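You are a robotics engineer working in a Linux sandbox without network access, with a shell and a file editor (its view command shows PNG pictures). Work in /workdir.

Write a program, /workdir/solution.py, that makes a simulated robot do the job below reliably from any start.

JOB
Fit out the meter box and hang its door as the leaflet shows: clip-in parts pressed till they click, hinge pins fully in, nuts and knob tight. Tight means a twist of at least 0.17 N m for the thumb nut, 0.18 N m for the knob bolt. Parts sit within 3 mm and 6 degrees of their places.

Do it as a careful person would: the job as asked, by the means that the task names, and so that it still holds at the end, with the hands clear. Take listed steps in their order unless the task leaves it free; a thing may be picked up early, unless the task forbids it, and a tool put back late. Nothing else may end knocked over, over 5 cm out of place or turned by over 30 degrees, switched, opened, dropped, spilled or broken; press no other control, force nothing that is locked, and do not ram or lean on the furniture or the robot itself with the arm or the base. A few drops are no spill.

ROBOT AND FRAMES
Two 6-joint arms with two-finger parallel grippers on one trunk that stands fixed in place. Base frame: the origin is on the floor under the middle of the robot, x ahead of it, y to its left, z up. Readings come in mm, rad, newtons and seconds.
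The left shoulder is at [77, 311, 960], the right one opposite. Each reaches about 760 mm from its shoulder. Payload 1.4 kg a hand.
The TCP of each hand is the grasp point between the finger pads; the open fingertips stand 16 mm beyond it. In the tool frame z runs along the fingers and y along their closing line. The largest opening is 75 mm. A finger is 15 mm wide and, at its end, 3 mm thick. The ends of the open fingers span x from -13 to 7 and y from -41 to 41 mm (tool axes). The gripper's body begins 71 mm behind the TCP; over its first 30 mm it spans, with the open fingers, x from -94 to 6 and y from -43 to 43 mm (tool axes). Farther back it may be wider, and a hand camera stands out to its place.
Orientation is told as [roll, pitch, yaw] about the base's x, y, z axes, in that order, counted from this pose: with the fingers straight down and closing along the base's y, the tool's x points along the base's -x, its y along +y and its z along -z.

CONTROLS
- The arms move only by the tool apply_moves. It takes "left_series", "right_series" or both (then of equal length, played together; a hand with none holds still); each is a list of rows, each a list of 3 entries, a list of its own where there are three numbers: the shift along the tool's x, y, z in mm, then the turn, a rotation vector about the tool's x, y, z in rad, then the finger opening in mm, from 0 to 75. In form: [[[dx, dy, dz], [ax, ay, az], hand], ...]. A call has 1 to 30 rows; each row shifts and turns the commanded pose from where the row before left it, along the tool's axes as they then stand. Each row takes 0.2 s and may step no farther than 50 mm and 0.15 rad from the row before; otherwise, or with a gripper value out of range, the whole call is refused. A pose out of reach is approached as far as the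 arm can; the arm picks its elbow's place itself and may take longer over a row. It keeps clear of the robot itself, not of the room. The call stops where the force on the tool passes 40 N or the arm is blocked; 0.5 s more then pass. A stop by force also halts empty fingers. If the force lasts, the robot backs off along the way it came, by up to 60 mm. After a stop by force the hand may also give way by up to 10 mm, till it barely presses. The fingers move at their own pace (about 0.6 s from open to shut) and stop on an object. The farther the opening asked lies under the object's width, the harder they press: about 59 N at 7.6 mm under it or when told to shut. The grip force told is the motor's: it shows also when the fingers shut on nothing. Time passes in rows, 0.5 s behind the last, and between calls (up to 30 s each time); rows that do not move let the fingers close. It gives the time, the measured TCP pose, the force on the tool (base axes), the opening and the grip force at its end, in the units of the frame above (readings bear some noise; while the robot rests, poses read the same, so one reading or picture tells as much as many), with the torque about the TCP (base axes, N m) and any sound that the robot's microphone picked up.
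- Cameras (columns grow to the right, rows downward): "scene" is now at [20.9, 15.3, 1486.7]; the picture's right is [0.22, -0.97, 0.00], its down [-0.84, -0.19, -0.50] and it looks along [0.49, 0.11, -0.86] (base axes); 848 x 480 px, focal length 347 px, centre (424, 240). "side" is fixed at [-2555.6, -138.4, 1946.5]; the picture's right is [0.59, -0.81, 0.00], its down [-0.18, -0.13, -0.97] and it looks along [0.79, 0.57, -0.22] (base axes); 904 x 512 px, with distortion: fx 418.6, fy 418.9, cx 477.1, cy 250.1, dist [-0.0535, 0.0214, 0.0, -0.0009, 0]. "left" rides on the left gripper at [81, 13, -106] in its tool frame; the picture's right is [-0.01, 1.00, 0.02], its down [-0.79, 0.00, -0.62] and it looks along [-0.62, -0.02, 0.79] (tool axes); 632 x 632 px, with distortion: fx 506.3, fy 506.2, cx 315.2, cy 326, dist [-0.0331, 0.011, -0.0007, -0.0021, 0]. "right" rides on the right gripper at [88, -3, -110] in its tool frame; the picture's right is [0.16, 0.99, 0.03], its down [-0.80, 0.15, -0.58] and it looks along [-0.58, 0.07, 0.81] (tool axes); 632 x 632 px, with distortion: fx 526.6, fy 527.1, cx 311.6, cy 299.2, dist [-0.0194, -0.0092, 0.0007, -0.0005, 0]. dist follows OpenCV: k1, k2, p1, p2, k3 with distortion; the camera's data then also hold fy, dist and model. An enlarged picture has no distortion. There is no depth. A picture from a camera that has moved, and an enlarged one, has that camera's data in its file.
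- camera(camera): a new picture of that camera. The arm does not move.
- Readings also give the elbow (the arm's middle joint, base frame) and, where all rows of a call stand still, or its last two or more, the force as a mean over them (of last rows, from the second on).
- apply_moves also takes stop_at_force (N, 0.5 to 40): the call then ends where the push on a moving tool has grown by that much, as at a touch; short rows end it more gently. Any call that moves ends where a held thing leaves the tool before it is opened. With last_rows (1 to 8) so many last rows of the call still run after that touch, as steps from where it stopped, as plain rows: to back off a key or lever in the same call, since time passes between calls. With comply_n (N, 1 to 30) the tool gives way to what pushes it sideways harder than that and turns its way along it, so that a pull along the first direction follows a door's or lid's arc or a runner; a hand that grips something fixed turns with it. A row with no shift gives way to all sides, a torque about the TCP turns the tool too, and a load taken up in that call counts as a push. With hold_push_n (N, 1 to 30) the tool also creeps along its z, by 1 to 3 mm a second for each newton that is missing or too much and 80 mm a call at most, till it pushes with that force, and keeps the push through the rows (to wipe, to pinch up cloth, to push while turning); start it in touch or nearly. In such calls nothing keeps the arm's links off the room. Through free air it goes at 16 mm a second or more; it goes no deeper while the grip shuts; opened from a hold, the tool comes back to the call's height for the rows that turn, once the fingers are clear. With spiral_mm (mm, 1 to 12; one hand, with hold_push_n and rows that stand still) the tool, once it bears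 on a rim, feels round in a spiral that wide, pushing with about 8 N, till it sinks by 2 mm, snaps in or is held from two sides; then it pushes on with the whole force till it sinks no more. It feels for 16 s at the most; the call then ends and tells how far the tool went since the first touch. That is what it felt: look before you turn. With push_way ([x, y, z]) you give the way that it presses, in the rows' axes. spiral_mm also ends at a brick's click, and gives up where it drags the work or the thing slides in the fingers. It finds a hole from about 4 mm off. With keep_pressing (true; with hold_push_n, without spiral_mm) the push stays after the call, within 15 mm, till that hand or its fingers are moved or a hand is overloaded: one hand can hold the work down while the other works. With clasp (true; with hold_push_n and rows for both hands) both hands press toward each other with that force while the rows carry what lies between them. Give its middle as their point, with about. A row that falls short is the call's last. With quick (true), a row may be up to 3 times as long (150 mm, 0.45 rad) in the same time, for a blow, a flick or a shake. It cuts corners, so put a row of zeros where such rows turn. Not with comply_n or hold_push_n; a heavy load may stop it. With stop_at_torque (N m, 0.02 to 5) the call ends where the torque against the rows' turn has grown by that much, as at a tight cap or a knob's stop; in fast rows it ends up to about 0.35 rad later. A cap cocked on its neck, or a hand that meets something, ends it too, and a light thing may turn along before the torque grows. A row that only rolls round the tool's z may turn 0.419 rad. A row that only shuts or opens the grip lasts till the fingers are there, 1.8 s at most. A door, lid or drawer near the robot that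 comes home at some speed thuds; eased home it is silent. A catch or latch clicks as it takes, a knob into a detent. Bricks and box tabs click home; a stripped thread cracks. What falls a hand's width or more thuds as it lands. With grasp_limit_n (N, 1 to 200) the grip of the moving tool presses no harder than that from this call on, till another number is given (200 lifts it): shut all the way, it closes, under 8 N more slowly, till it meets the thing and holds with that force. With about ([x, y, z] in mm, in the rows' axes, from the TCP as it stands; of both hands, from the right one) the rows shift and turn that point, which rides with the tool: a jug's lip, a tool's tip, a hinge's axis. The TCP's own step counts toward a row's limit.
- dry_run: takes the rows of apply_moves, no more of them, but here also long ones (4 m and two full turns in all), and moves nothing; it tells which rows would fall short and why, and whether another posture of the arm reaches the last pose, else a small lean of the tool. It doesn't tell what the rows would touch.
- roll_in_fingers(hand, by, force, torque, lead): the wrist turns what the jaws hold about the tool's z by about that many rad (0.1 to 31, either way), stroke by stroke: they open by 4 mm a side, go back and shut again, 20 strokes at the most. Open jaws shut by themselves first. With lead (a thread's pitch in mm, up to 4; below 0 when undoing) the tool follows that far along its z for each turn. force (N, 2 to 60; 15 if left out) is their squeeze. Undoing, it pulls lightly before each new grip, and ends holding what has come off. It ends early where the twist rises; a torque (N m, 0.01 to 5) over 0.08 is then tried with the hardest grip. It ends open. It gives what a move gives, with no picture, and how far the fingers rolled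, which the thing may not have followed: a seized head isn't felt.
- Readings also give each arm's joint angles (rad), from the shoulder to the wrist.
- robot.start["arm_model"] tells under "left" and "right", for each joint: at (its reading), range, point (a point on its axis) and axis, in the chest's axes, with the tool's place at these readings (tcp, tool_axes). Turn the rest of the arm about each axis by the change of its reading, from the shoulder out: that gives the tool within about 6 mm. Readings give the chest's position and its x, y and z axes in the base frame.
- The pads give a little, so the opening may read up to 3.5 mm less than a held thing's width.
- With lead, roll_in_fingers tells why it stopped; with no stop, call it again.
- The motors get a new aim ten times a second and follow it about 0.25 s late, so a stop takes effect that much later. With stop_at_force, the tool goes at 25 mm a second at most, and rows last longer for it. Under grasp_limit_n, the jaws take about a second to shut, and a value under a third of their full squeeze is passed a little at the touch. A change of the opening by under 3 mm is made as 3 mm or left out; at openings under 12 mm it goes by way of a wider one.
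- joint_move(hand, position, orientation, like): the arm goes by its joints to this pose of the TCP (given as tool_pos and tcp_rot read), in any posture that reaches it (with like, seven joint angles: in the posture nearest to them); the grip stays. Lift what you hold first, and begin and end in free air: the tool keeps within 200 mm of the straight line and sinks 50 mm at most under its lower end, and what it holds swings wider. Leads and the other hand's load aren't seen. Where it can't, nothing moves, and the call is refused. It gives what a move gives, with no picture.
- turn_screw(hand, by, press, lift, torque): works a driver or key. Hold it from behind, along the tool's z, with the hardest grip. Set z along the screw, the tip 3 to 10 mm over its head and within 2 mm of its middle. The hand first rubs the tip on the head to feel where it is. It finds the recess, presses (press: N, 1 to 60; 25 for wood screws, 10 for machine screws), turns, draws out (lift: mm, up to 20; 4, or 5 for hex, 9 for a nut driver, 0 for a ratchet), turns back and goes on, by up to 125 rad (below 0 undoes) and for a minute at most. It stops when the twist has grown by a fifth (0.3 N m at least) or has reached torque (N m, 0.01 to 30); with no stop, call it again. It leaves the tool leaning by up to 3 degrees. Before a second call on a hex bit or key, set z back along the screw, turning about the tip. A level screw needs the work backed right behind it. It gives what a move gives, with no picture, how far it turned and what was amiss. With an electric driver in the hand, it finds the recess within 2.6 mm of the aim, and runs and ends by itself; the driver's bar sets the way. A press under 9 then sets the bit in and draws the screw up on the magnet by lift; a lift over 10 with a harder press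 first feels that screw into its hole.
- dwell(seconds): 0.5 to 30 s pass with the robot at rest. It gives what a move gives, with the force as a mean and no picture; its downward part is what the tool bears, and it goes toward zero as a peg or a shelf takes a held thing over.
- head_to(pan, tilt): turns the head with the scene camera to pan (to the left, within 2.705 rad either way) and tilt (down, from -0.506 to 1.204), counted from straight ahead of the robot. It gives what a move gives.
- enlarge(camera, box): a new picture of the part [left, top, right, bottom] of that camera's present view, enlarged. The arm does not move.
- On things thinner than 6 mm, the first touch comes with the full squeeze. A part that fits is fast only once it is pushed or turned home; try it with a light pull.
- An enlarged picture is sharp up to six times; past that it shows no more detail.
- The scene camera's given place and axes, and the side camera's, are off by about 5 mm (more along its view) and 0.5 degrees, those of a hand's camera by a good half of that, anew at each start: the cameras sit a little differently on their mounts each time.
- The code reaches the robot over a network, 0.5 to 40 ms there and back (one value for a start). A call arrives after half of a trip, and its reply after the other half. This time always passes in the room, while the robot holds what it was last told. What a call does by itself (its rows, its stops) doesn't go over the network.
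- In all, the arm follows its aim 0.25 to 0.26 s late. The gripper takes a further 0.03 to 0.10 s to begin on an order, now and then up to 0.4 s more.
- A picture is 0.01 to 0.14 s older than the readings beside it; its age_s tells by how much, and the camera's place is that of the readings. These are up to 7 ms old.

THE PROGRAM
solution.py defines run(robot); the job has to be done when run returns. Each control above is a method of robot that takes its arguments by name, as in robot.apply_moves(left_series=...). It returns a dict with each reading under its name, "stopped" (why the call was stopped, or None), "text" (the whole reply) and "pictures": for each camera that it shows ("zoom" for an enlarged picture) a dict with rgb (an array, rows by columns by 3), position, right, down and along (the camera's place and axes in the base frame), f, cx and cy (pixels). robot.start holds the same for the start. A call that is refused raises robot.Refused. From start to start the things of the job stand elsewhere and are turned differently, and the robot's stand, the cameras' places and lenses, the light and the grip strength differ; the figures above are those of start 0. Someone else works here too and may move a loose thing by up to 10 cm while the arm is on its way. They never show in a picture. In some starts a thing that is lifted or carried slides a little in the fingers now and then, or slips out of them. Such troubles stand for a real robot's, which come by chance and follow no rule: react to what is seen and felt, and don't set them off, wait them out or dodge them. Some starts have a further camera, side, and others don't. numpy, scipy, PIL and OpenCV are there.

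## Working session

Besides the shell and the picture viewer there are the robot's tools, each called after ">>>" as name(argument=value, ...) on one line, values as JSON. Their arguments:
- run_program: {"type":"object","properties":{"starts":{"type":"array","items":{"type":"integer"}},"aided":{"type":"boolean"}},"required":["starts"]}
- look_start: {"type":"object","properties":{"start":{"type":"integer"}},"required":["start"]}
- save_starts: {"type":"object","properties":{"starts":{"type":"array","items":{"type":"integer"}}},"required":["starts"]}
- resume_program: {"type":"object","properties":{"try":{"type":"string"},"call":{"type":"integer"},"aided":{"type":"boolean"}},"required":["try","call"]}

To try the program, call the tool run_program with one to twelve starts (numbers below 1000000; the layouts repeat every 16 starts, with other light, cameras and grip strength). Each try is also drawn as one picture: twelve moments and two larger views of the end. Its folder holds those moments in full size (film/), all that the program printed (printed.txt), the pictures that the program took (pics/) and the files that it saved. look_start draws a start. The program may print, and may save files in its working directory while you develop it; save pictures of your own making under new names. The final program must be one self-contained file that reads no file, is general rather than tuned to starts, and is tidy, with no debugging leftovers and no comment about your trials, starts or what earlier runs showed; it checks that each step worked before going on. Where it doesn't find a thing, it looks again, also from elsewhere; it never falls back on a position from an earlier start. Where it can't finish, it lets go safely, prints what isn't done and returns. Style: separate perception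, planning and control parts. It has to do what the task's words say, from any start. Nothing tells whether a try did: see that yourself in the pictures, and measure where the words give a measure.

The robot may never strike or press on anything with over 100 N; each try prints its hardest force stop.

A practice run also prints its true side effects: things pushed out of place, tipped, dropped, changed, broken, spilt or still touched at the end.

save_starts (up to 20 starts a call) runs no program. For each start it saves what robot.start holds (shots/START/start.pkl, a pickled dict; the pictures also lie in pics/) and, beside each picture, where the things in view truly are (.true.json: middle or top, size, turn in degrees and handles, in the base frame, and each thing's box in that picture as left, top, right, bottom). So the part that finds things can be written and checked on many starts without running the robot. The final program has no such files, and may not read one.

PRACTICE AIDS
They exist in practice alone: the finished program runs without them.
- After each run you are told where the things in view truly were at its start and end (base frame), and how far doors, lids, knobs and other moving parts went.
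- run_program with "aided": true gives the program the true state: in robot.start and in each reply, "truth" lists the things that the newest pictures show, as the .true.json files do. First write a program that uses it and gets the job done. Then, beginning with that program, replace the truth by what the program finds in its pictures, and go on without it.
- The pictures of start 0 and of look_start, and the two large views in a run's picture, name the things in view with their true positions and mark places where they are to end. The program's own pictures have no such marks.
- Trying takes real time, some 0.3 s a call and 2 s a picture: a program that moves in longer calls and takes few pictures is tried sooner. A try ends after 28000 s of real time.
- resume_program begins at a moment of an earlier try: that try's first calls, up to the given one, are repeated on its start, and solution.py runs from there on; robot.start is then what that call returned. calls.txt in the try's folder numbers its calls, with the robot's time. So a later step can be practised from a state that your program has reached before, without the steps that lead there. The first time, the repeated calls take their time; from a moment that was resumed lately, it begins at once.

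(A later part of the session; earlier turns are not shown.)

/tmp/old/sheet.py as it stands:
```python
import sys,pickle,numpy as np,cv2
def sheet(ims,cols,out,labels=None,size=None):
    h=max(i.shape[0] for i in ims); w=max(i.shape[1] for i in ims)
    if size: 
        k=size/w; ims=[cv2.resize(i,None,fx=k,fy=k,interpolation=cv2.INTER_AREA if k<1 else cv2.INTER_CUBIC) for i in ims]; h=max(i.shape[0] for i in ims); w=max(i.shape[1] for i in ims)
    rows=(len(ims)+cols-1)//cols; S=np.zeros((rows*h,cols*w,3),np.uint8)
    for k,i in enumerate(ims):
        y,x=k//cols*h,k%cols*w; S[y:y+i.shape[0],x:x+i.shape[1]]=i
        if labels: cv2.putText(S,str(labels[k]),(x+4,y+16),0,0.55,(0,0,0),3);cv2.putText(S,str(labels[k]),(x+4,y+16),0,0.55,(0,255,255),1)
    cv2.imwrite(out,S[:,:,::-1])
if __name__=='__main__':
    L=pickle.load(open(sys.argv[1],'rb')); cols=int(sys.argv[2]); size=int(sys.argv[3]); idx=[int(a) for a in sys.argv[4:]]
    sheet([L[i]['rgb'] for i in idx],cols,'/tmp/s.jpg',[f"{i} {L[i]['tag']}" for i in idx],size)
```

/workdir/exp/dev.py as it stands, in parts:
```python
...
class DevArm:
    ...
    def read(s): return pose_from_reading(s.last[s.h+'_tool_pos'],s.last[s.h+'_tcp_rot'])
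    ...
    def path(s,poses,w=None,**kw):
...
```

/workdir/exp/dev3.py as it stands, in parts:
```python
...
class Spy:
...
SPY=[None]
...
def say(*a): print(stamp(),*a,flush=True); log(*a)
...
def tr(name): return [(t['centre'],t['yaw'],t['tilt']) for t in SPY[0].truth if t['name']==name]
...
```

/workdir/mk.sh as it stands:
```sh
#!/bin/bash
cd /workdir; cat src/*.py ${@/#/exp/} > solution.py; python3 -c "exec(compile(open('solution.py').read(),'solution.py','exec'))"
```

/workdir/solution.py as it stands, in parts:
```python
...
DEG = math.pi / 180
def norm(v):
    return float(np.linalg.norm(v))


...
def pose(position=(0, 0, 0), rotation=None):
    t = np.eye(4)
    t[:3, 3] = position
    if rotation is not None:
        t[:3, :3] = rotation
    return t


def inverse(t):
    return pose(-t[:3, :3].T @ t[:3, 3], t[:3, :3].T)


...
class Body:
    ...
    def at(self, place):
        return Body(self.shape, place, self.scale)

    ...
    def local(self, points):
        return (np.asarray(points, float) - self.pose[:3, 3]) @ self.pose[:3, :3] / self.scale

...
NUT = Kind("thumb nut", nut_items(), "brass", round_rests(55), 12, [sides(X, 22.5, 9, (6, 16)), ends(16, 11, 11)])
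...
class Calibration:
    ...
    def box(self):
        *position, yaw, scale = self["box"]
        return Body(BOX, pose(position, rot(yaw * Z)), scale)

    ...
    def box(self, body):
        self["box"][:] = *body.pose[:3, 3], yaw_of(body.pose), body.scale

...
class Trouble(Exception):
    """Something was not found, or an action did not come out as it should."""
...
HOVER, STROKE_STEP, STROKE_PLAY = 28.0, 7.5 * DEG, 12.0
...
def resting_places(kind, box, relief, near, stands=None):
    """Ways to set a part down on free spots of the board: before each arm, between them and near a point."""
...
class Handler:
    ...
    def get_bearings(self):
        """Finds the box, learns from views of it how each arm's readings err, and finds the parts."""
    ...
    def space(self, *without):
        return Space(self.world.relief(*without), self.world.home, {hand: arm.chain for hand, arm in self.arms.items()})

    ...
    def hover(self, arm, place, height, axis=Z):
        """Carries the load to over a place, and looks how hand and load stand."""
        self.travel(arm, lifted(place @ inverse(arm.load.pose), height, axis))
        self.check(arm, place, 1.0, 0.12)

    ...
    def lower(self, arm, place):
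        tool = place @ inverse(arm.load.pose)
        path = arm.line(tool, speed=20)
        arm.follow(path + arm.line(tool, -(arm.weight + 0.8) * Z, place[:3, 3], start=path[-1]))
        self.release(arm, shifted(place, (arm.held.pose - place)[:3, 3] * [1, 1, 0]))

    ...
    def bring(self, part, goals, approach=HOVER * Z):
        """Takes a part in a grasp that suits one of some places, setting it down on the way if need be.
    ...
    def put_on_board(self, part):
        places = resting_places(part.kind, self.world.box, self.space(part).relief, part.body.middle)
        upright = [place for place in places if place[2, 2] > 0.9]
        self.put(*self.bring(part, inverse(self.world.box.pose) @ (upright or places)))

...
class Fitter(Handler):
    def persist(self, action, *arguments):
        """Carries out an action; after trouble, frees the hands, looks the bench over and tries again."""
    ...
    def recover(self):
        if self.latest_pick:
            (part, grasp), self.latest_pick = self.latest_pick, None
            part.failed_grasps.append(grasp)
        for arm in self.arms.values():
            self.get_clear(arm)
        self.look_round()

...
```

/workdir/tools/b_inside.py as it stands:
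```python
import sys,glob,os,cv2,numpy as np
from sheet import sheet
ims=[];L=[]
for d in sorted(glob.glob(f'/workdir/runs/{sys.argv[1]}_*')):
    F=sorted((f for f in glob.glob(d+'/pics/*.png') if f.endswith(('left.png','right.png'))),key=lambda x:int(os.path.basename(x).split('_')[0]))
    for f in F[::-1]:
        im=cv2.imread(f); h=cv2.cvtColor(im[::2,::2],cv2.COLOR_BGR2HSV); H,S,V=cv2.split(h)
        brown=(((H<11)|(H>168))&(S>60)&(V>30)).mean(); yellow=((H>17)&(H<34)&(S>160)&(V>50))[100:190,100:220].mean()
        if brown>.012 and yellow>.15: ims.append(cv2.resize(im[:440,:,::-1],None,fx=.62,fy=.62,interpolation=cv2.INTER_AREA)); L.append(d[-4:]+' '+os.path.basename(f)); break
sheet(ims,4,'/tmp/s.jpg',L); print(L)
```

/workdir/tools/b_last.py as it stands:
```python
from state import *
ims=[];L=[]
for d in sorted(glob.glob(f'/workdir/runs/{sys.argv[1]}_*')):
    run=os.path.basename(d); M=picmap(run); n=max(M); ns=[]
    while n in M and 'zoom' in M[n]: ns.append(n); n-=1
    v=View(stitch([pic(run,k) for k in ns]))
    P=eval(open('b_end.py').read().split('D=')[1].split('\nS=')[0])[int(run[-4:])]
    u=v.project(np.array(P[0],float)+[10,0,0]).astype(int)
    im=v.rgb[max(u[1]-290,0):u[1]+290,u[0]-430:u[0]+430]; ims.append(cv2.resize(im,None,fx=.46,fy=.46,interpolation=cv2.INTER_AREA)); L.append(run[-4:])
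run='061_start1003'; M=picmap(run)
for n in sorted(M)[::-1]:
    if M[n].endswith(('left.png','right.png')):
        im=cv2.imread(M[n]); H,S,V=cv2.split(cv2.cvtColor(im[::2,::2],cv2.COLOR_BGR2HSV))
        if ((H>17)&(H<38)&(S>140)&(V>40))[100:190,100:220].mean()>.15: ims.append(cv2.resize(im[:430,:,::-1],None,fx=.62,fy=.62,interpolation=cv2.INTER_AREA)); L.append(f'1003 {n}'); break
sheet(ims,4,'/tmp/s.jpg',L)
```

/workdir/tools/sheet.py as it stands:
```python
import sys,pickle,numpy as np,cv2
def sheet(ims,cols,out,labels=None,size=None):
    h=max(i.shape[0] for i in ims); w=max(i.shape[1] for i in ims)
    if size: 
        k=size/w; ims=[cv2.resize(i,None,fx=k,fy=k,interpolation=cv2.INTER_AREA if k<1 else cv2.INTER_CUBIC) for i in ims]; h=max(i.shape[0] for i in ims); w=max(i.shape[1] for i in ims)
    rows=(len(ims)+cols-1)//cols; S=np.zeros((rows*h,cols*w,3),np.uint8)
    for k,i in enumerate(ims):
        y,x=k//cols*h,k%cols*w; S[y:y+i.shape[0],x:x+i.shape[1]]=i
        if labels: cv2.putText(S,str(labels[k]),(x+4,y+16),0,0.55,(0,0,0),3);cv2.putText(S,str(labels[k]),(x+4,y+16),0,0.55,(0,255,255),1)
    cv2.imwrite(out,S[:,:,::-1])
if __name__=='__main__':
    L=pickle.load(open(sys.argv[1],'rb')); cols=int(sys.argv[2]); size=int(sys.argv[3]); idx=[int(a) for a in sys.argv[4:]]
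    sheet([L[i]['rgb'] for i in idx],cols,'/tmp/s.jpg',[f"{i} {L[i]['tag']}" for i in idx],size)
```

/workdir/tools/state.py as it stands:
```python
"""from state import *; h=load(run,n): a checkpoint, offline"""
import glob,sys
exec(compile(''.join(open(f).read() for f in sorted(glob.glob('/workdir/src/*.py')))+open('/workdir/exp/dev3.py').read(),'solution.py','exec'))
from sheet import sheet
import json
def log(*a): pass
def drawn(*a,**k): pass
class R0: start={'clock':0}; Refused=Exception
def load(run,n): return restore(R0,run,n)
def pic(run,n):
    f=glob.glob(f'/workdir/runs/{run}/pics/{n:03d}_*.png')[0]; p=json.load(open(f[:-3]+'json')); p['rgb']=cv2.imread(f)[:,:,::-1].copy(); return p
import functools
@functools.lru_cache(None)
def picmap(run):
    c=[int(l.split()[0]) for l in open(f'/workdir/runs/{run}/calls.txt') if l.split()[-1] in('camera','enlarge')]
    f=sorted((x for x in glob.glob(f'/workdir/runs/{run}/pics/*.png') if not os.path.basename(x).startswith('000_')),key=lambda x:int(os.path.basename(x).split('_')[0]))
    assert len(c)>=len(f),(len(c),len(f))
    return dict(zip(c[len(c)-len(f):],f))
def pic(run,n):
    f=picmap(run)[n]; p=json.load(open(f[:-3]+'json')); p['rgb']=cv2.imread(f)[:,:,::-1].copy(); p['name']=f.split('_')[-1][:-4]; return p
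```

>>> run_program(starts=[1014,1026,1027,1028,1029,1031,1032,1033,1034,1035], aided=false)

```text
start 1014: the program ran to its end; ended at 3151 s after 1881 calls; force stops 1, the hardest at 41 N; side effects: none; picture: runs/064_start1014/film.png
truly, at the start (base frame, mm): fuse board middle [781.0, -334.0, 770.0], turned 148.0 degrees; case door middle [680.0, 341.0, 781.0], turned 82.0 degrees; hinge pin middle [501.0, 402.0, 782.0], turned 93.0 degrees; hinge pin middle [546.0, 402.0, 782.0], turned 93.0 degrees; cable grommet middle [451.0, 69.0, 755.0], turned 175.0 degrees; cable grommet middle [541.0, 214.0, 769.0], turned 115.0 degrees; earth grommet middle [490.0, 220.0, 769.0], turned -126.0 degrees; thumb nut middle [464.0, -130.0, 757.0], turned -89.0 degrees; fuse carrier middle [498.0, -391.0, 763.0], turned -90.0 degrees; fuse carrier middle [480.0, -317.0, 768.0], turned 172.0 degrees; fuse carrier middle [487.0, -240.0, 768.0], turned 71.0 degrees; neutral link middle [535.0, -356.0, 770.0], turned -80.0 degrees; main switch middle [624.0, -339.0, 770.0], turned 2.0 degrees; electric meter middle [516.0, -181.0, 777.0], turned -101.0 degrees; terminal cover middle [549.0, -289.0, 769.0], turned 39.0 degrees; sight window middle [497.0, 159.0, 768.0], turned -174.0 degrees
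truly, at the end (base frame, mm): fuse board middle [673.0, 53.0, 789.0], turned -89.0 degrees; case door middle [653.0, 52.0, 837.0], turned -89.0 degrees; hinge pin middle [755.0, -59.0, 830.0], turned -1.0 degrees; hinge pin middle [749.0, 167.0, 830.0], turned 178.0 degrees; electric meter middle [675.0, 80.0, 800.0], turned -89.0 degrees; sight window middle [689.0, 80.0, 833.0], turned -89.0 degrees; knob bolt middle [571.0, 50.0, 833.0], turned -38.0 degrees
Trying again after trouble: the fingers don't get round the fuse carrier
Trying again after trouble: stopped in row 4 (left hand): the force on the tool passed its limit at 41 N (the readings are from after the stop); the commanded pose is now the measured one
All parts are fitted.

start 1026: the program ran to its end; ended at 2407 s after 1451 calls; force stops 1, the hardest at 40 N; side effects: none; picture: runs/064_start1026/film.png
truly, at the start (base frame, mm): fuse board middle [636.0, -176.0, 764.0], turned -89.0 degrees; case door middle [568.0, 402.0, 775.0], turned 91.0 degrees; hinge pin middle [383.0, 464.0, 776.0], turned 90.0 degrees; hinge pin middle [429.0, 466.0, 776.0], turned 90.0 degrees; cable grommet middle [352.0, 235.0, 750.0], turned -92.0 degrees; cable grommet middle [344.0, 182.0, 752.0], turned -85.0 degrees; earth grommet middle [354.0, 59.0, 748.0], turned -165.0 degrees; thumb nut middle [362.0, -36.0, 748.0], turned 102.0 degrees; thumb nut middle [391.0, -80.0, 762.0], turned -62.0 degrees; fuse carrier middle [526.0, -334.0, 761.0], turned 3.0 degrees; fuse carrier middle [420.0, -281.0, 761.0], turned -63.0 degrees; fuse carrier middle [474.0, -251.0, 769.0], turned 132.0 degrees; neutral link middle [430.0, -218.0, 764.0], turned 0.0 degrees; main switch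 middle [484.0, -302.0, 763.0], turned 38.0 degrees; electric meter middle [513.0, -98.0, 771.0], turned 176.0 degrees; terminal cover middle [542.0, -277.0, 762.0], turned 178.0 degrees
truly, at the end (base frame, mm): case door middle [553.0, 103.0, 832.0], turned -88.0 degrees; hinge pin middle [659.0, -10.0, 825.0], turned -178.0 degrees; hinge pin middle [650.0, 224.0, 825.0], turned 13.0 degrees; electric meter middle [574.0, 132.0, 794.0], turned -88.0 degrees; sight window middle [590.0, 133.0, 829.0], turned 93.0 degrees; knob bolt middle [468.0, 100.0, 829.0], turned -77.0 degrees
Trying again after trouble: stopped in row 24 (left hand): the held thing left the tool; the commanded pose is now the measured one
Trying again after trouble: stopped in row 1 (left hand): the force on the tool passed its limit at 40 N (the readings are from after the stop); the commanded pose is now the measured one
Trying again after trouble: the cable grommet does not enter its seat
All parts are fitted.

start 1027: the program ran to its end; ended at 2667 s after 1495 calls; force stops 0; side effects: none; picture: runs/064_start1027/film.png
truly, at the start (base frame, mm): fuse board middle [699.0, -147.0, 755.0], turned 90.0 degrees; case door middle [702.0, 416.0, 766.0], turned 93.0 degrees; hinge pin middle [522.0, 494.0, 767.0], turned 89.0 degrees; hinge pin middle [567.0, 491.0, 767.0], turned 89.0 degrees; cable grommet middle [527.0, 287.0, 754.0], turned -99.0 degrees; cable grommet middle [452.0, 200.0, 740.0], turned 154.0 degrees; earth grommet middle [438.0, -44.0, 740.0], turned 29.0 degrees; thumb nut middle [426.0, -179.0, 740.0], turned 4.0 degrees; thumb nut middle [496.0, 27.0, 754.0], turned 89.0 degrees; fuse carrier middle [482.0, 161.0, 753.0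], turned -74.0 degrees; fuse carrier middle [454.0, -253.0, 753.0], turned 74.0 degrees; fuse carrier middle [484.0, -189.0, 753.0], turned -87.0 degrees; neutral link middle [508.0, -124.0, 755.0], turned 18.0 degrees; main switch middle [587.0, -238.0, 765.0], turned -84.0 degrees; electric meter middle [572.0, -51.0, 762.0], turned -81.0 degrees; terminal cover middle [462.0, -139.0, 754.0], turned 159.0 degrees
truly, at the end (base frame, mm): case door middle [658.0, 127.0, 822.0], turned -91.0 degrees; hinge pin middle [757.0, 11.0, 816.0], turned -178.0 degrees; hinge pin middle [760.0, 241.0, 816.0], turned 178.0 degrees; electric meter middle [681.0, 155.0, 785.0], turned -91.0 degrees; sight window middle [697.0, 154.0, 819.0], turned -91.0 degrees; knob bolt middle [574.0, 129.0, 819.0], turned 159.0 degrees
Trying again after trouble: the fingers don't get round the electric meter
All parts are fitted.

start 1028: the program ran to its end; ended at 2447 s after 1471 calls; force stops 0; side effects: none; picture: runs/064_start1028/film.png
truly, at the start (base frame, mm): fuse board middle [739.0, -382.0, 770.0], turned 104.0 degrees; case door middle [664.0, 287.0, 781.0], turned 91.0 degrees; hinge pin middle [477.0, 349.0, 782.0], turned 92.0 degrees; hinge pin middle [524.0, 348.0, 782.0], turned 92.0 degrees; cable grommet middle [432.0, 11.0, 756.0], turned -21.0 degrees; cable grommet middle [423.0, 179.0, 758.0], turned -88.0 degrees; earth grommet middle [518.0, 141.0, 769.0], turned 36.0 degrees; thumb nut middle [502.0, -41.0, 769.0], turned -164.0 degrees; thumb nut middle [474.0, 33.0, 769.0], turned 72.0 degrees; fuse carrier middle [429.0, -430.0, 763.0], turned 179.0 degrees; fuse carrier middle [461.0, -369.0, 776.0], turned -90.0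 degrees; fuse carrier middle [626.0, -404.0, 768.0], turned 65.0 degrees; neutral link middle [494.0, -308.0, 770.0], turned 90.0 degrees; main switch middle [494.0, -431.0, 770.0], turned 144.0 degrees; electric meter middle [575.0, -267.0, 777.0], turned 16.0 degrees; terminal cover middle [598.0, -352.0, 769.0], turned -139.0 degrees
truly, at the end (base frame, mm): fuse board middle [653.0, -26.0, 790.0], turned -90.0 degrees; case door middle [633.0, -24.0, 840.0], turned -90.0 degrees; hinge pin middle [737.0, -144.0, 833.0], turned -3.0 degrees; hinge pin middle [737.0, 94.0, 833.0], turned 178.0 degrees; fuse carrier middle [678.0, -56.0, 804.0], turned 90.0 degrees; fuse carrier middle [678.0, -88.0, 804.0], turned -91.0 degrees; main switch middle [678.0, 61.0, 803.0], turned -90.0 degrees; electric meter middle [656.0, 3.0, 801.0], turned -90.0 degrees; sight window middle [672.0, 4.0, 836.0], turned 90.0 degrees; knob bolt middle [546.0, -25.0, 837.0], turned 164.0 degrees
Trying again after trouble: the cable grommet does not enter its seat
All parts are fitted.

start 1029: the program ran to its end; ended at 2432 s after 1405 calls; force stops 0; side effects: none; picture: runs/064_start1029/film.png
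truly, at the start (base frame, mm): fuse board middle [758.0, -153.0, 766.0], turned -96.0 degrees; case door middle [632.0, 410.0, 777.0], turned -88.0 degrees; hinge pin middle [421.0, 474.0, 778.0], turned 98.0 degrees; hinge pin middle [468.0, 478.0, 778.0], turned 98.0 degrees; cable grommet middle [456.0, -94.0, 765.0], turned -158.0 degrees; cable grommet middle [485.0, 275.0, 765.0], turned 20.0 degrees; earth grommet middle [444.0, -169.0, 751.0], turned 135.0 degrees; thumb nut middle [432.0, 187.0, 765.0], turned -39.0 degrees; thumb nut middle [414.0, 96.0, 752.0], turned -25.0 degrees; fuse carrier middle [494.0, -2.0, 764.0], turned -177.0 degrees; fuse carrier middle [517.0, -141.0, 772.0], turned -16.0 degrees; fuse carrier middle [567.0, -296.0, 772.0], turned 25.0 degrees; neutral link middle [517.0, -222.0, 766.0], turned -142.0 degrees; main switch middle [624.0, -275.0, 776.0], turned 2.0 degrees; electric meter middle [607.0, -92.0, 773.0], turned 61.0 degrees; terminal cover middle [582.0, -202.0, 765.0], turned 57.0 degrees
truly, at the end (base frame, mm): case door middle [621.0, 120.0, 837.0], turned -86.0 degrees; hinge pin middle [734.0, 7.0, 830.0], turned -165.0 degrees; hinge pin middle [717.0, 247.0, 830.0], turned 173.0 degrees; electric meter middle [642.0, 150.0, 797.0], turned -86.0 degrees; sight window middle [658.0, 152.0, 833.0], turned 94.0 degrees; knob bolt middle [534.0, 114.0, 833.0], turned 125.0 degrees
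Trying again after trouble: stopped in row 16 (right hand): the held thing left the tool; the commanded pose is now the measured one
Trying again after trouble: the fingers don't get round the electric meter
Trying again after trouble: the electric meter is no longer where it was
All parts are fitted.

start 1031: the program ran to its end; ended at 2514 s after 1463 calls; force stops 0; side effects: none; picture: runs/064_start1031/film.png
truly, at the start (base frame, mm): fuse board middle [627.0, -325.0, 758.0], turned 88.0 degrees; case door middle [648.0, 264.0, 769.0], turned 86.0 degrees; hinge pin middle [459.0, 351.0, 769.0], turned 89.0 degrees; hinge pin middle [504.0, 348.0, 769.0], turned 89.0 degrees; cable grommet middle [372.0, -140.0, 743.0], turned -104.0 degrees; cable grommet middle [414.0, -117.0, 757.0], turned -53.0 degrees; earth grommet middle [472.0, 174.0, 757.0], turned -38.0 degrees; thumb nut middle [448.0, -71.0, 756.0], turned -175.0 degrees; thumb nut middle [396.0, 48.0, 742.0], turned -10.0 degrees; fuse carrier middle [434.0, -454.0, 747.0], turned -42.0 degrees; fuse carrier middle [401.0, -272.0, 755.0], turned 14.0 degrees; fuse carrier middle [486.0, -315.0, 755.0], turned 168.0 degrees; neutral link middle [439.0, -335.0, 758.0], turned 159.0 degrees; main switch middle [460.0, -393.0, 757.0], turned 4.0 degrees; electric meter middle [504.0, -218.0, 765.0], turned -168.0 degrees; terminal cover middle [369.0, -403.0, 752.0], turned -2.0 degrees
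truly, at the end (base frame, mm): fuse board middle [603.0, -14.0, 776.0], turned -93.0 degrees; case door middle [583.0, -12.0, 824.0], turned -93.0 degrees; hinge pin middle [676.0, -130.0, 818.0], turned -6.0 degrees; hinge pin middle [687.0, 96.0, 818.0], turned 175.0 degrees; electric meter middle [607.0, 13.0, 787.0], turned -93.0 degrees; sight window middle [622.0, 13.0, 821.0], turned -92.0 degrees; knob bolt middle [500.0, -8.0, 821.0], turned -176.0 degrees
All parts are fitted.

start 1032: the program ran to its end; ended at 2216 s after 1309 calls; force stops 0; side effects: none; picture: runs/064_start1032/film.png
truly, at the start (base frame, mm): fuse board middle [664.0, -251.0, 757.0], turned -131.0 degrees; case door middle [623.0, 494.0, 768.0], turned 91.0 degrees; hinge pin middle [440.0, 507.0, 769.0], turned 91.0 degrees; hinge pin middle [487.0, 506.0, 769.0], turned 91.0 degrees; cable grommet middle [413.0, -26.0, 756.0], turned -76.0 degrees; cable grommet middle [409.0, 57.0, 756.0], turned -2.0 degrees; earth grommet middle [390.0, -112.0, 742.0], turned 72.0 degrees; thumb nut middle [468.0, -49.0, 755.0], turned -66.0 degrees; thumb nut middle [431.0, 104.0, 755.0], turned 123.0 degrees; fuse carrier middle [444.0, -311.0, 754.0], turned -129.0 degrees; fuse carrier middle [465.0, -116.0, 763.0], turned -70.0 degrees; fuse carrier middle [432.0, -164.0, 763.0], turned 79.0 degrees; neutral link middle [405.0, -229.0, 757.0], turned -48.0 degrees; main switch middle [515.0, -260.0, 756.0], turned 110.0 degrees; electric meter middle [536.0, -113.0, 764.0], turned 20.0 degrees; terminal cover middle [532.0, -194.0, 755.0], turned -156.0 degrees
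truly, at the end (base frame, mm): case door middle [605.0, 127.0, 827.0], turned -90.0 degrees; hinge pin middle [711.0, 8.0, 820.0], turned -159.0 degrees; hinge pin middle [709.0, 247.0, 820.0], turned 180.0 degrees; electric meter middle [628.0, 156.0, 788.0], turned -89.0 degrees; sight window middle [644.0, 156.0, 823.0], turned 90.0 degrees; knob bolt middle [518.0, 126.0, 824.0], turned 19.0 degrees
All parts are fitted.

start 1033: the program ran to its end; ended at 2702 s after 1585 calls; force stops 0; side effects: none; picture: runs/064_start1033/film.png
truly, at the start (base frame, mm): fuse board middle [637.0, -137.0, 756.0], turned 82.0 degrees; case door middle [586.0, 420.0, 767.0], turned 90.0 degrees; hinge pin middle [400.0, 498.0, 768.0], turned 88.0 degrees; hinge pin middle [445.0, 498.0, 768.0], turned 88.0 degrees; cable grommet middle [394.0, 2.0, 755.0], turned 103.0 degrees; cable grommet middle [433.0, -20.0, 755.0], turned 78.0 degrees; earth grommet middle [356.0, 221.0, 741.0], turned -97.0 degrees; thumb nut middle [390.0, 227.0, 755.0], turned 100.0 degrees; thumb nut middle [339.0, -74.0, 741.0], turned -61.0 degrees; fuse carrier middle [417.0, 80.0, 754.0], turned -108.0 degrees; fuse carrier middle [404.0, -238.0, 754.0], turned -23.0 degrees; fuse carrier middle [386.0, -124.0, 754.0], turned 72.0 degrees; neutral link middle [524.0, -256.0, 756.0], turned 169.0 degrees; main switch middle [477.0, -112.0, 756.0], turned -122.0 degrees; electric meter middle [376.0, 166.0, 763.0], turned -83.0 degrees; terminal cover middle [467.0, -192.0, 755.0], turned 96.0 degrees
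truly, at the end (base frame, mm): case door middle [553.0, 148.0, 823.0], turned -89.0 degrees; hinge pin middle [654.0, 33.0, 816.0], turned -179.0 degrees; hinge pin middle [652.0, 262.0, 816.0], turned 3.0 degrees; electric meter middle [576.0, 175.0, 786.0], turned -89.0 degrees; sight window middle [591.0, 175.0, 819.0], turned 90.0 degrees; knob bolt middle [470.0, 146.0, 820.0], turned -118.0 degrees
Trying again after trouble: stopped in row 4 (right hand): the held thing left the tool; the commanded pose is now the measured one
Trying again after trouble: stopped in row 6 (left hand): the held thing left the tool; the commanded pose is now the measured one
Trying again after trouble: stopped in row 6 (right hand): the held thing left the tool; the commanded pose is now the measured one
Trying again after trouble: stopped in row 6 (left hand): the held thing left the tool; the commanded pose is now the measured one
All parts are fitted.

start 1034: the program ran to its end; ended at 2507 s after 1421 calls; force stops 0; side effects: none; picture: runs/064_start1034/film.png
truly, at the start (base frame, mm): fuse board middle [753.0, -193.0, 758.0], turned 84.0 degrees; case door middle [671.0, 381.0, 769.0], turned 95.0 degrees; hinge pin middle [485.0, 422.0, 770.0], turned 92.0 degrees; hinge pin middle [529.0, 426.0, 770.0], turned 92.0 degrees; cable grommet middle [458.0, 225.0, 744.0], turned -25.0 degrees; cable grommet middle [532.0, -148.0, 757.0], turned -82.0 degrees; earth grommet middle [425.0, 312.0, 744.0], turned -2.0 degrees; thumb nut middle [509.0, -3.0, 757.0], turned -25.0 degrees; thumb nut middle [458.0, 163.0, 746.0], turned 93.0 degrees; fuse carrier middle [510.0, -352.0, 752.0], turned -161.0 degrees; fuse carrier middle [528.0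, -194.0, 756.0], turned 13.0 degrees; fuse carrier middle [562.0, -223.0, 764.0], turned 105.0 degrees; neutral link middle [583.0, -283.0, 758.0], turned -83.0 degrees; main switch middle [648.0, -306.0, 768.0], turned -23.0 degrees; electric meter middle [620.0, -151.0, 765.0], turned -159.0 degrees; terminal cover middle [626.0, -275.0, 757.0], turned -102.0 degrees
truly, at the end (base frame, mm): fuse board middle [686.0, 84.0, 777.0], turned -84.0 degrees; case door middle [666.0, 81.0, 825.0], turned -84.0 degrees; hinge pin middle [776.0, -21.0, 818.0], turned -171.0 degrees; hinge pin middle [754.0, 203.0, 818.0], turned 8.0 degrees; electric meter middle [686.0, 111.0, 788.0], turned -84.0 degrees; sight window middle [701.0, 111.0, 821.0], turned -84.0 degrees; knob bolt middle [585.0, 73.0, 821.0], turned 157.0 degrees
All parts are fitted.

start 1035: the program ran to its end; ended at 2464 s after 1485 calls; force stops 0; side effects: none; picture: runs/064_start1035/film.png
truly, at the start (base frame, mm): fuse board middle [682.0, -81.0, 769.0], turned 86.0 degrees; case door middle [576.0, 460.0, 780.0], turned 99.0 degrees; hinge pin middle [382.0, 512.0, 781.0], turned 99.0 degrees; hinge pin middle [427.0, 517.0, 781.0], turned 99.0 degrees; cable grommet middle [353.0, 386.0, 758.0], turned -83.0 degrees; cable grommet middle [384.0, 70.0, 754.0], turned -168.0 degrees; earth grommet middle [417.0, 191.0, 768.0], turned -127.0 degrees; thumb nut middle [425.0, 258.0, 768.0], turned -95.0 degrees; thumb nut middle [401.0, -32.0, 754.0], turned -51.0 degrees; fuse carrier middle [579.0, -291.0, 753.0], turned -166.0 degrees; fuse carrier middle [479.0, -76.0, 775.0], turned -7.0 degrees; fuse carrier middle [431.0, -128.0, 767.0], turned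 118.0 degrees; neutral link middle [453.0, -201.0, 769.0], turned -95.0 degrees; main switch middle [570.0, -221.0, 769.0], turned -150.0 degrees; electric meter middle [552.0, -38.0, 776.0], turned 5.0 degrees; terminal cover middle [555.0, -140.0, 768.0], turned 139.0 degrees
truly, at the end (base frame, mm): case door middle [578.0, 174.0, 837.0], turned -83.0 degrees; hinge pin middle [693.0, 72.0, 830.0], turned -172.0 degrees; hinge pin middle [664.0, 301.0, 830.0], turned -174.0 degrees; electric meter middle [597.0, 203.0, 799.0], turned -83.0 degrees; sight window middle [612.0, 206.0, 833.0], turned 97.0 degrees; knob bolt middle [495.0, 163.0, 833.0], turned -57.0 degrees
Trying again after trouble: the fuse carrier is no longer where it was
Trying again after trouble: the fingers don't get round the electric meter
Trying again after trouble: the fingers don't get round the hinge pin
All parts are fitted.
```

```bash
cd /workdir/tools && python3 - <<'EOF'
import re
s=open('b_end.py').read()
new='''D={1014:([653,52,837],[755,-59,830],[749,167,830],[675,80,800],[689,80,833],[571,50,833]),
1026:([553,103,832],[659,-10,825],[650,224,825],[574,132,794],[590,133,829],[468,100,829]),
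1027:([658,127,822],[757,11,816],[760,241,816],[681,155,785],[697,154,819],[574,129,819]),
1028:([633,-24,840],[737,-144,833],[737,94,833],[656,3,801],[672,4,836],[546,-25,837]),
1029:([621,120,837],[734,7,830],[717,247,830],[642,150,797],[658,152,833],[534,114,833]),
1030:([655,50,837],[760,-59,830],[749,167,830],[676,78,800],[691,79,833],[573,45,833]),
1031:([583,-12,824],[676,-130,818],[687,96,818],[607,13,787],[622,13,821],[500,-8,821]),
1032:([605,127,827],[711,8,820],[709,247,820],[628,156,788],[644,156,823],[518,126,824]),
1033:([553,148,823],[654,33,816],[652,262,816],[576,175,786],[591,175,819],[470,146,820]),
1034:([666,81,825],[776,-21,818],[754,203,818],[686,111,788],[701,111,821],[585,73,821]),
1035:([578,174,837],[693,72,830],[664,301,830],[597,203,799],[612,206,833],[495,163,833])}
S='''
open('b_end.py','w').write(s[:s.index('D={')]+new+s[s.index('\nS=')+3:])
s=open('b_last.py').read(); open('b_last.py','w').write(s[:s.index("run='061_start1003'")]+"sheet(ims,4,'/tmp/s.jpg',L)\n")
EOF
export OMP_NUM_THREADS=1; python3 b_end.py; python3 b_last.py 064 && cp /tmp/s.jpg /tmp/last.jpg; python3 b_inside.py 064 && cp /tmp/s.jpg /tmp/inside.jpg; cd ..; for s in 064_start1014 064_start1026 064_start1028 064_start1029 064_start1033; do echo -n "$s: "; ls runs/$s/pics | grep png | sort -n | python3 -c "
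import sys,itertools
L=[l.strip()[:-4].split('_') for l in sys.stdin]
prev=None
for k,g in itertools.groupby(L,key=lambda x:x[1]=='zoom'):
    g=list(g)
    if k and len(g)>8: print(prev,end='  ')
    prev=g[-1][0]
print()"; done
```

```text
1014 scale 0.929 pins 226.1 want 224.8 residuals [0.5 1.2 0.3 0.6 0.8 0.5]
1026 scale 0.962 pins 234.2 want 232.8 residuals [1.1 1.  0.8 0.7 0.9 1.3]
1027 scale 0.944 pins 230.0 want 228.4 residuals [1.4 0.9 0.8 0.6 0.7 0.9]
1028 scale 0.980 pins 238.0 want 237.3 residuals [1.2 0.6 0.3 0.8 0.4 1.3]
1029 scale 0.988 pins 240.6 want 239.1 residuals [0.6 1.1 0.5 0.7 0.8 0.9]
1030 scale 0.929 pins 226.3 want 224.8 residuals [0.7 1.3 0.7 0.7 0.7 0.7]
1031 scale 0.929 pins 226.3 want 224.8 residuals [1.1 0.7 0.8 0.8 0.6 1. ]
1032 scale 0.984 pins 239.0 want 238.2 residuals [0.9 0.8 0.5 0.7 0.4 1.3]
1033 scale 0.940 pins 229.0 want 227.5 residuals [1.1 1.3 0.6 0.7 0.4 1.3]
1034 scale 0.925 pins 225.1 want 223.9 residuals [0.8 0.7 0.9 0.9 0.6 0.5]
1035 scale 0.947 pins 230.8 want 229.2 residuals [0.6 0.8 1.  0.9 0.6 0.5]
['1014 1438_right.png', '1026 1176_left.png', '1027 1157_left.png', '1028 1089_right.png', '1029 1079_right.png', '1031 104_right.png', '1032 973_left.png', '1033 1266_left.png', '1034 1115_right.png', '1035 1191_left.png']
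064_start1014: 103  226  249  1760  1822  
064_start1026: 163  183  263  285  370  1465  
064_start1028: 053  175  202  336  1441  
064_start1029: 131  155  919  965  1015  1380  
064_start1033: 155  177  332  628  1078  1280  1558  
```

View /tmp/last.jpg

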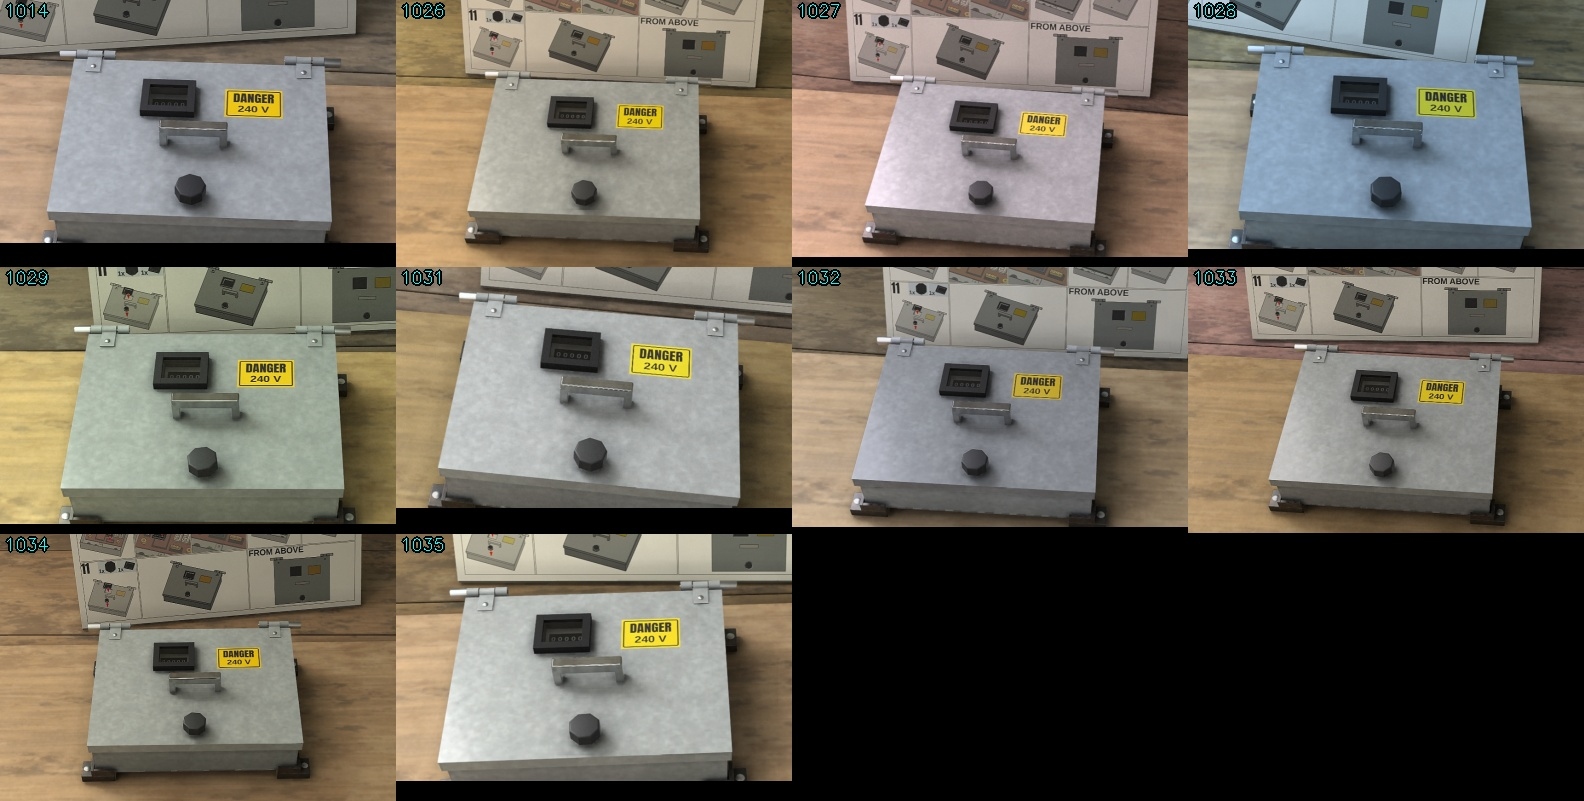

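View /tmp/inside.jpg

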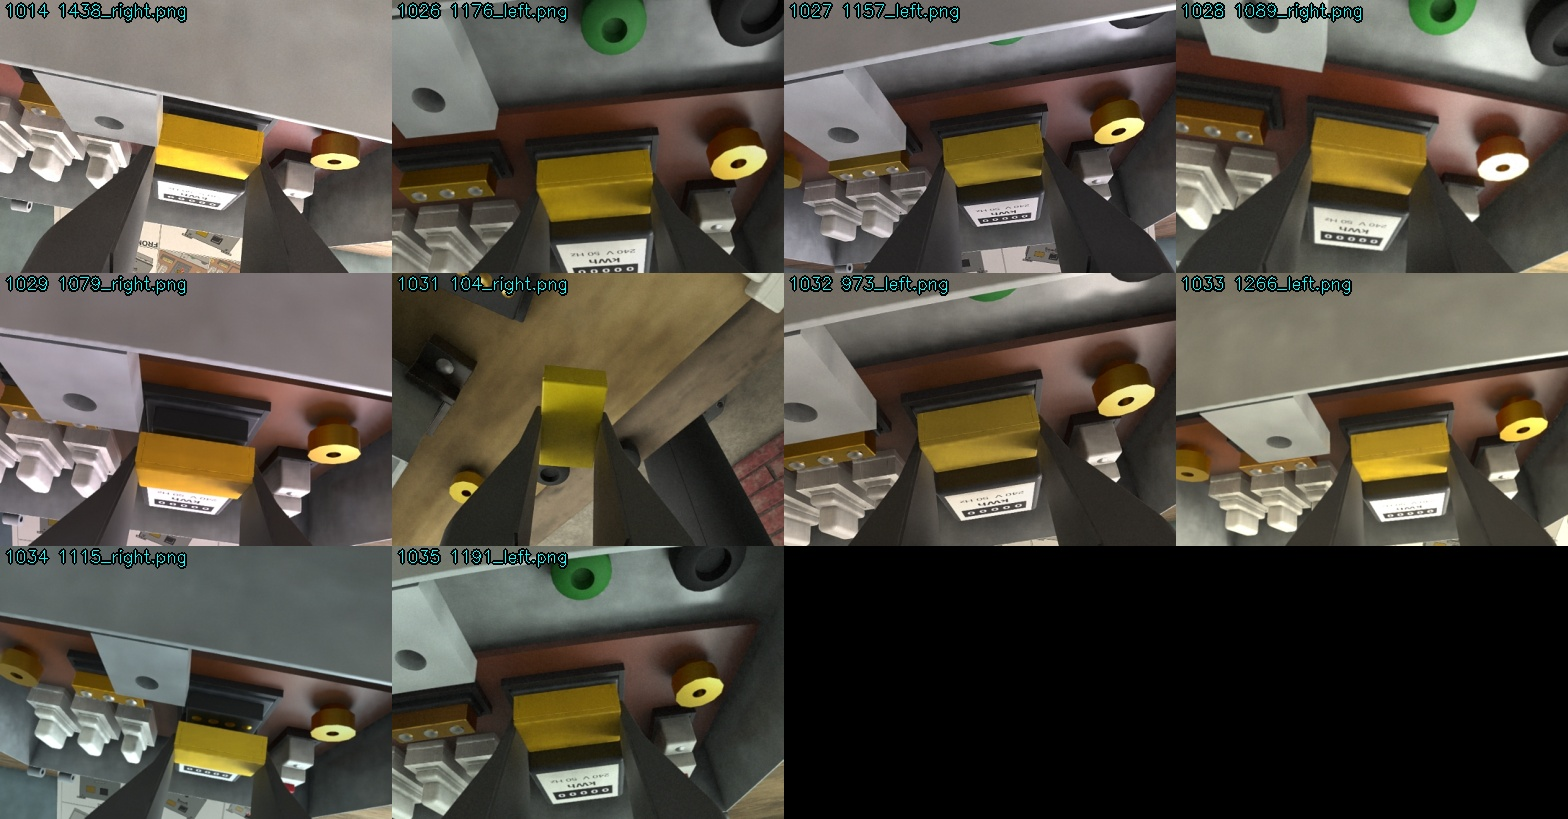

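```bash
cd /workdir && python3 - <<'EOF'
import cv2,glob,numpy as np,os
num=lambda f:int(os.path.basename(f).split('_')[0])
def hand(r,lo,hi): return [f for f in sorted(glob.glob(f'runs/064_start{r}/pics/*.png'),key=num) if lo<=num(f)<=hi and 'zoom' not in f]
def some(fs,k): return [fs[i] for i in np.linspace(0,len(fs)-1,k).round().astype(int)]
sel=some(hand(1026,250,263),3)+some(hand(1026,310,370),3)+some(hand(1026,400,520),12)+some(hand(1028,250,336),3)+some(hand(1028,360,480),9)+some(hand(1014,1470,1760),12)+some(hand(1031,1090,1190),6)
ims=[]
for f in sel:
    im=cv2.resize(cv2.imread(f)[:460,36:596],(320,263),interpolation=cv2.INTER_AREA); cv2.putText(im,f'{f[14:18]} {num(f)}',(4,16),0,.55,(0,255,255),2); ims.append(im)
cv2.imwrite('/tmp/s2.jpg',np.vstack([np.hstack(ims[i:i+6]) for i in range(0,len(ims),6)]))
EOF
```

```text
(no output)
```

View /tmp/s2.jpg

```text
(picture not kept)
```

```bash
cd /workdir && grep -n "^def resting_places" -A22 src/g_planning.py; sed -n '262,300p' runs/064_start1026/calls.txt | tr '\n' ';'; python3 - <<'EOF'
import cv2,glob,numpy as np,os
num=lambda f:int(os.path.basename(f).split('_')[0])
def hand(r,lo,hi): return [f for f in sorted(glob.glob(f'runs/064_start{r}/pics/*.png'),key=num) if lo<=num(f)<=hi and 'zoom' not in f]
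def some(fs,k): return [fs[i] for i in np.linspace(0,len(fs)-1,k).round().astype(int)]
sel=some(hand(1026,270,308),5)+hand(1031,1030,1080)[-10:]
ims=[]
for f in sel:
    im=cv2.resize(cv2.imread(f)[:460,36:596],(340,280),interpolation=cv2.INTER_AREA); cv2.putText(im,f'{f[14:18]} {num(f)}',(4,16),0,.55,(0,255,255),2); ims.append(im)
cv2.imwrite('/tmp/s2.jpg',np.vstack([np.hstack(ims[i:i+5]) for i in range(0,len(ims),5)]))
EOF
```

```text
311:def resting_places(kind, box, relief, near, stands=None):
312-    """Ways to set a part down on free spots of the board: before each arm, between them and near a point."""
313-    top = box.world((0, 0, BOARD_TOP))[2]
314-    flat = np.abs(relief.bench + relief.grown(0) / 10 - top) < 1
315-    room = cv2.distanceTransform(flat.astype(np.uint8), cv2.DIST_L2, 3)[::4, ::4]
316-    spots = np.moveaxis(np.indices(room.shape), 0, -1) * 4 + relief.CORNER
317-    radius = kind.shape.radius * box.scale
318-    places = []
319-    for wish in ((450, 250), (400, 110), (340, 0), (400, -110), (450, -250), near[:2]):
320-        cost = np.linalg.norm(spots - wish, axis=2) - 6 * np.minimum(room, radius + 30) + 1e4 * (room < radius + 4)
321-        best = np.unravel_index(cost.argmin(), cost.shape)
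322-        if cost[best] > 5e3 or any(norm(place[:2, 3] - spots[best]) < 40 for place in places):
323-            continue
324-        for rest, yaw in itertools.product(stands or kind.stands, np.arange(0, 360, 30)):
325-            if abs(rest[2, 2]) > 0.9 and yaw * len(kind.alike) >= 360:
326-                continue
327-            body = Body(kind.shape, pose(rotation=rot(Z * yaw * DEG) @ rest), box.scale)
328-            places.append(shifted(body.pose, np.append(spots[best] - body.middle[:2], top - body.corners[:, 2].min())))
329-    return places
330-
331-
332-def wide_resting_places(kind, box, home, relief):
333-    """Ways to lay the fuse board or the door down so that it lies firm: on the board, or across the box's rim."""
262 412.9 s enlarge;263 412.9 s enlarge;264 413.2 s enlarge;265 413.2 s enlarge;266 413.2 s enlarge;267 413.3 s enlarge;268 413.3 s enlarge;269 413.4 s enlarge;270 420.3 s apply_moves;271 420.3 s camera;272 422.0 s apply_moves;273 423.7 s apply_moves;274 423.8 s camera;275 425.0 s apply_moves;276 426.6 s apply_moves;277 426.6 s camera;278 429.2 s apply_moves;279 429.2 s camera;280 430.5 s apply_moves;281 430.5 s camera;282 432.6 s apply_moves;283 432.6 s camera;284 434.1 s apply_moves;285 434.1 s camera;286 436.2 s apply_moves;287 436.2 s camera;288 437.6 s apply_moves;289 437.7 s camera;290 439.9 s apply_moves;291 439.9 s camera;292 441.4 s apply_moves;293 441.4 s camera;294 443.7 s apply_moves;295 443.7 s camera;296 445.1 s apply_moves;297 445.2 s camera;298 447.4 s apply_moves;299 447.4 s camera;300 448.9 s apply_moves;
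```

View /tmp/s2.jpg

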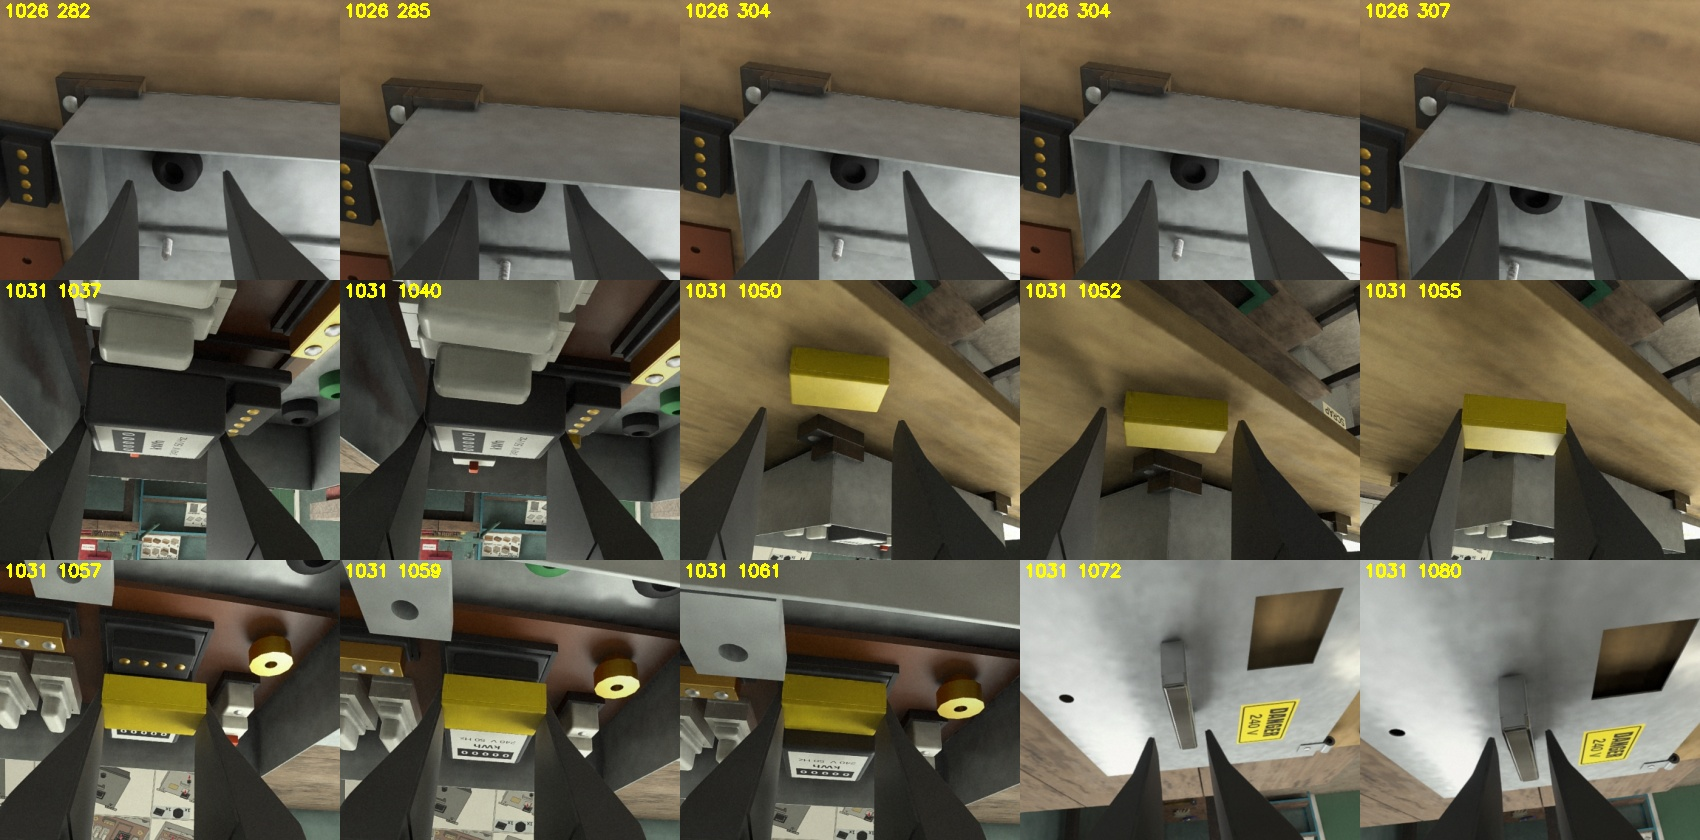

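```bash
cd /workdir && cat > exp/p2.py <<'EOF'

def run(robot):
    SPY[0]=Spy(robot); h=Fitter(SPY[0]); w=h.world; h.get_bearings(); h.persist(h.search); rng=np.random.default_rng(int(w.box.pose[0,3]))
    tilt=lambda b:b and round(math.acos(np.clip(b.pose[2,2],-1,1))/DEG)
    true=lambda at:[t[2] for t in tr('thumb nut') if norm(t[0]-at)<35]
    nut=min((p for p in w.parts if p.kind is NUT),key=lambda p:-w.box.local(p.body.middle)[0])
    def lay():
        places=resting_places(NUT,w.box,h.space(nut).relief,nut.body.middle,[NUT.rests[3]]); places=[p for p in places if rng.random()<.3]
        arm,place=h.bring(nut,inverse(w.box.pose)@places); h.hover(arm,place,HOVER); h.lower(arm,place)
    def right():
        if not nut.body: nut.misses+=1; raise Trouble('not seen')
        h.put_on_board(nut)
    for k in range(3):
        h.persist(lay); at=nut.body.middle
        nut.trace=nut.body.at(pose(at+[20,-15,25])); nut.body=nut.hunch=None; nut.elusive=True; h.latest_pick=None
        h.recover(); say('laid: true',true(at),'seen',tilt(nut.body))
        h.persist(right); say('righted: true',true(nut.body.middle),'seen',tilt(nut.body))
    raise RuntimeError('practice test over')
EOF
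./mk.sh dev3.py p2.py
```

```text
(no output)
```

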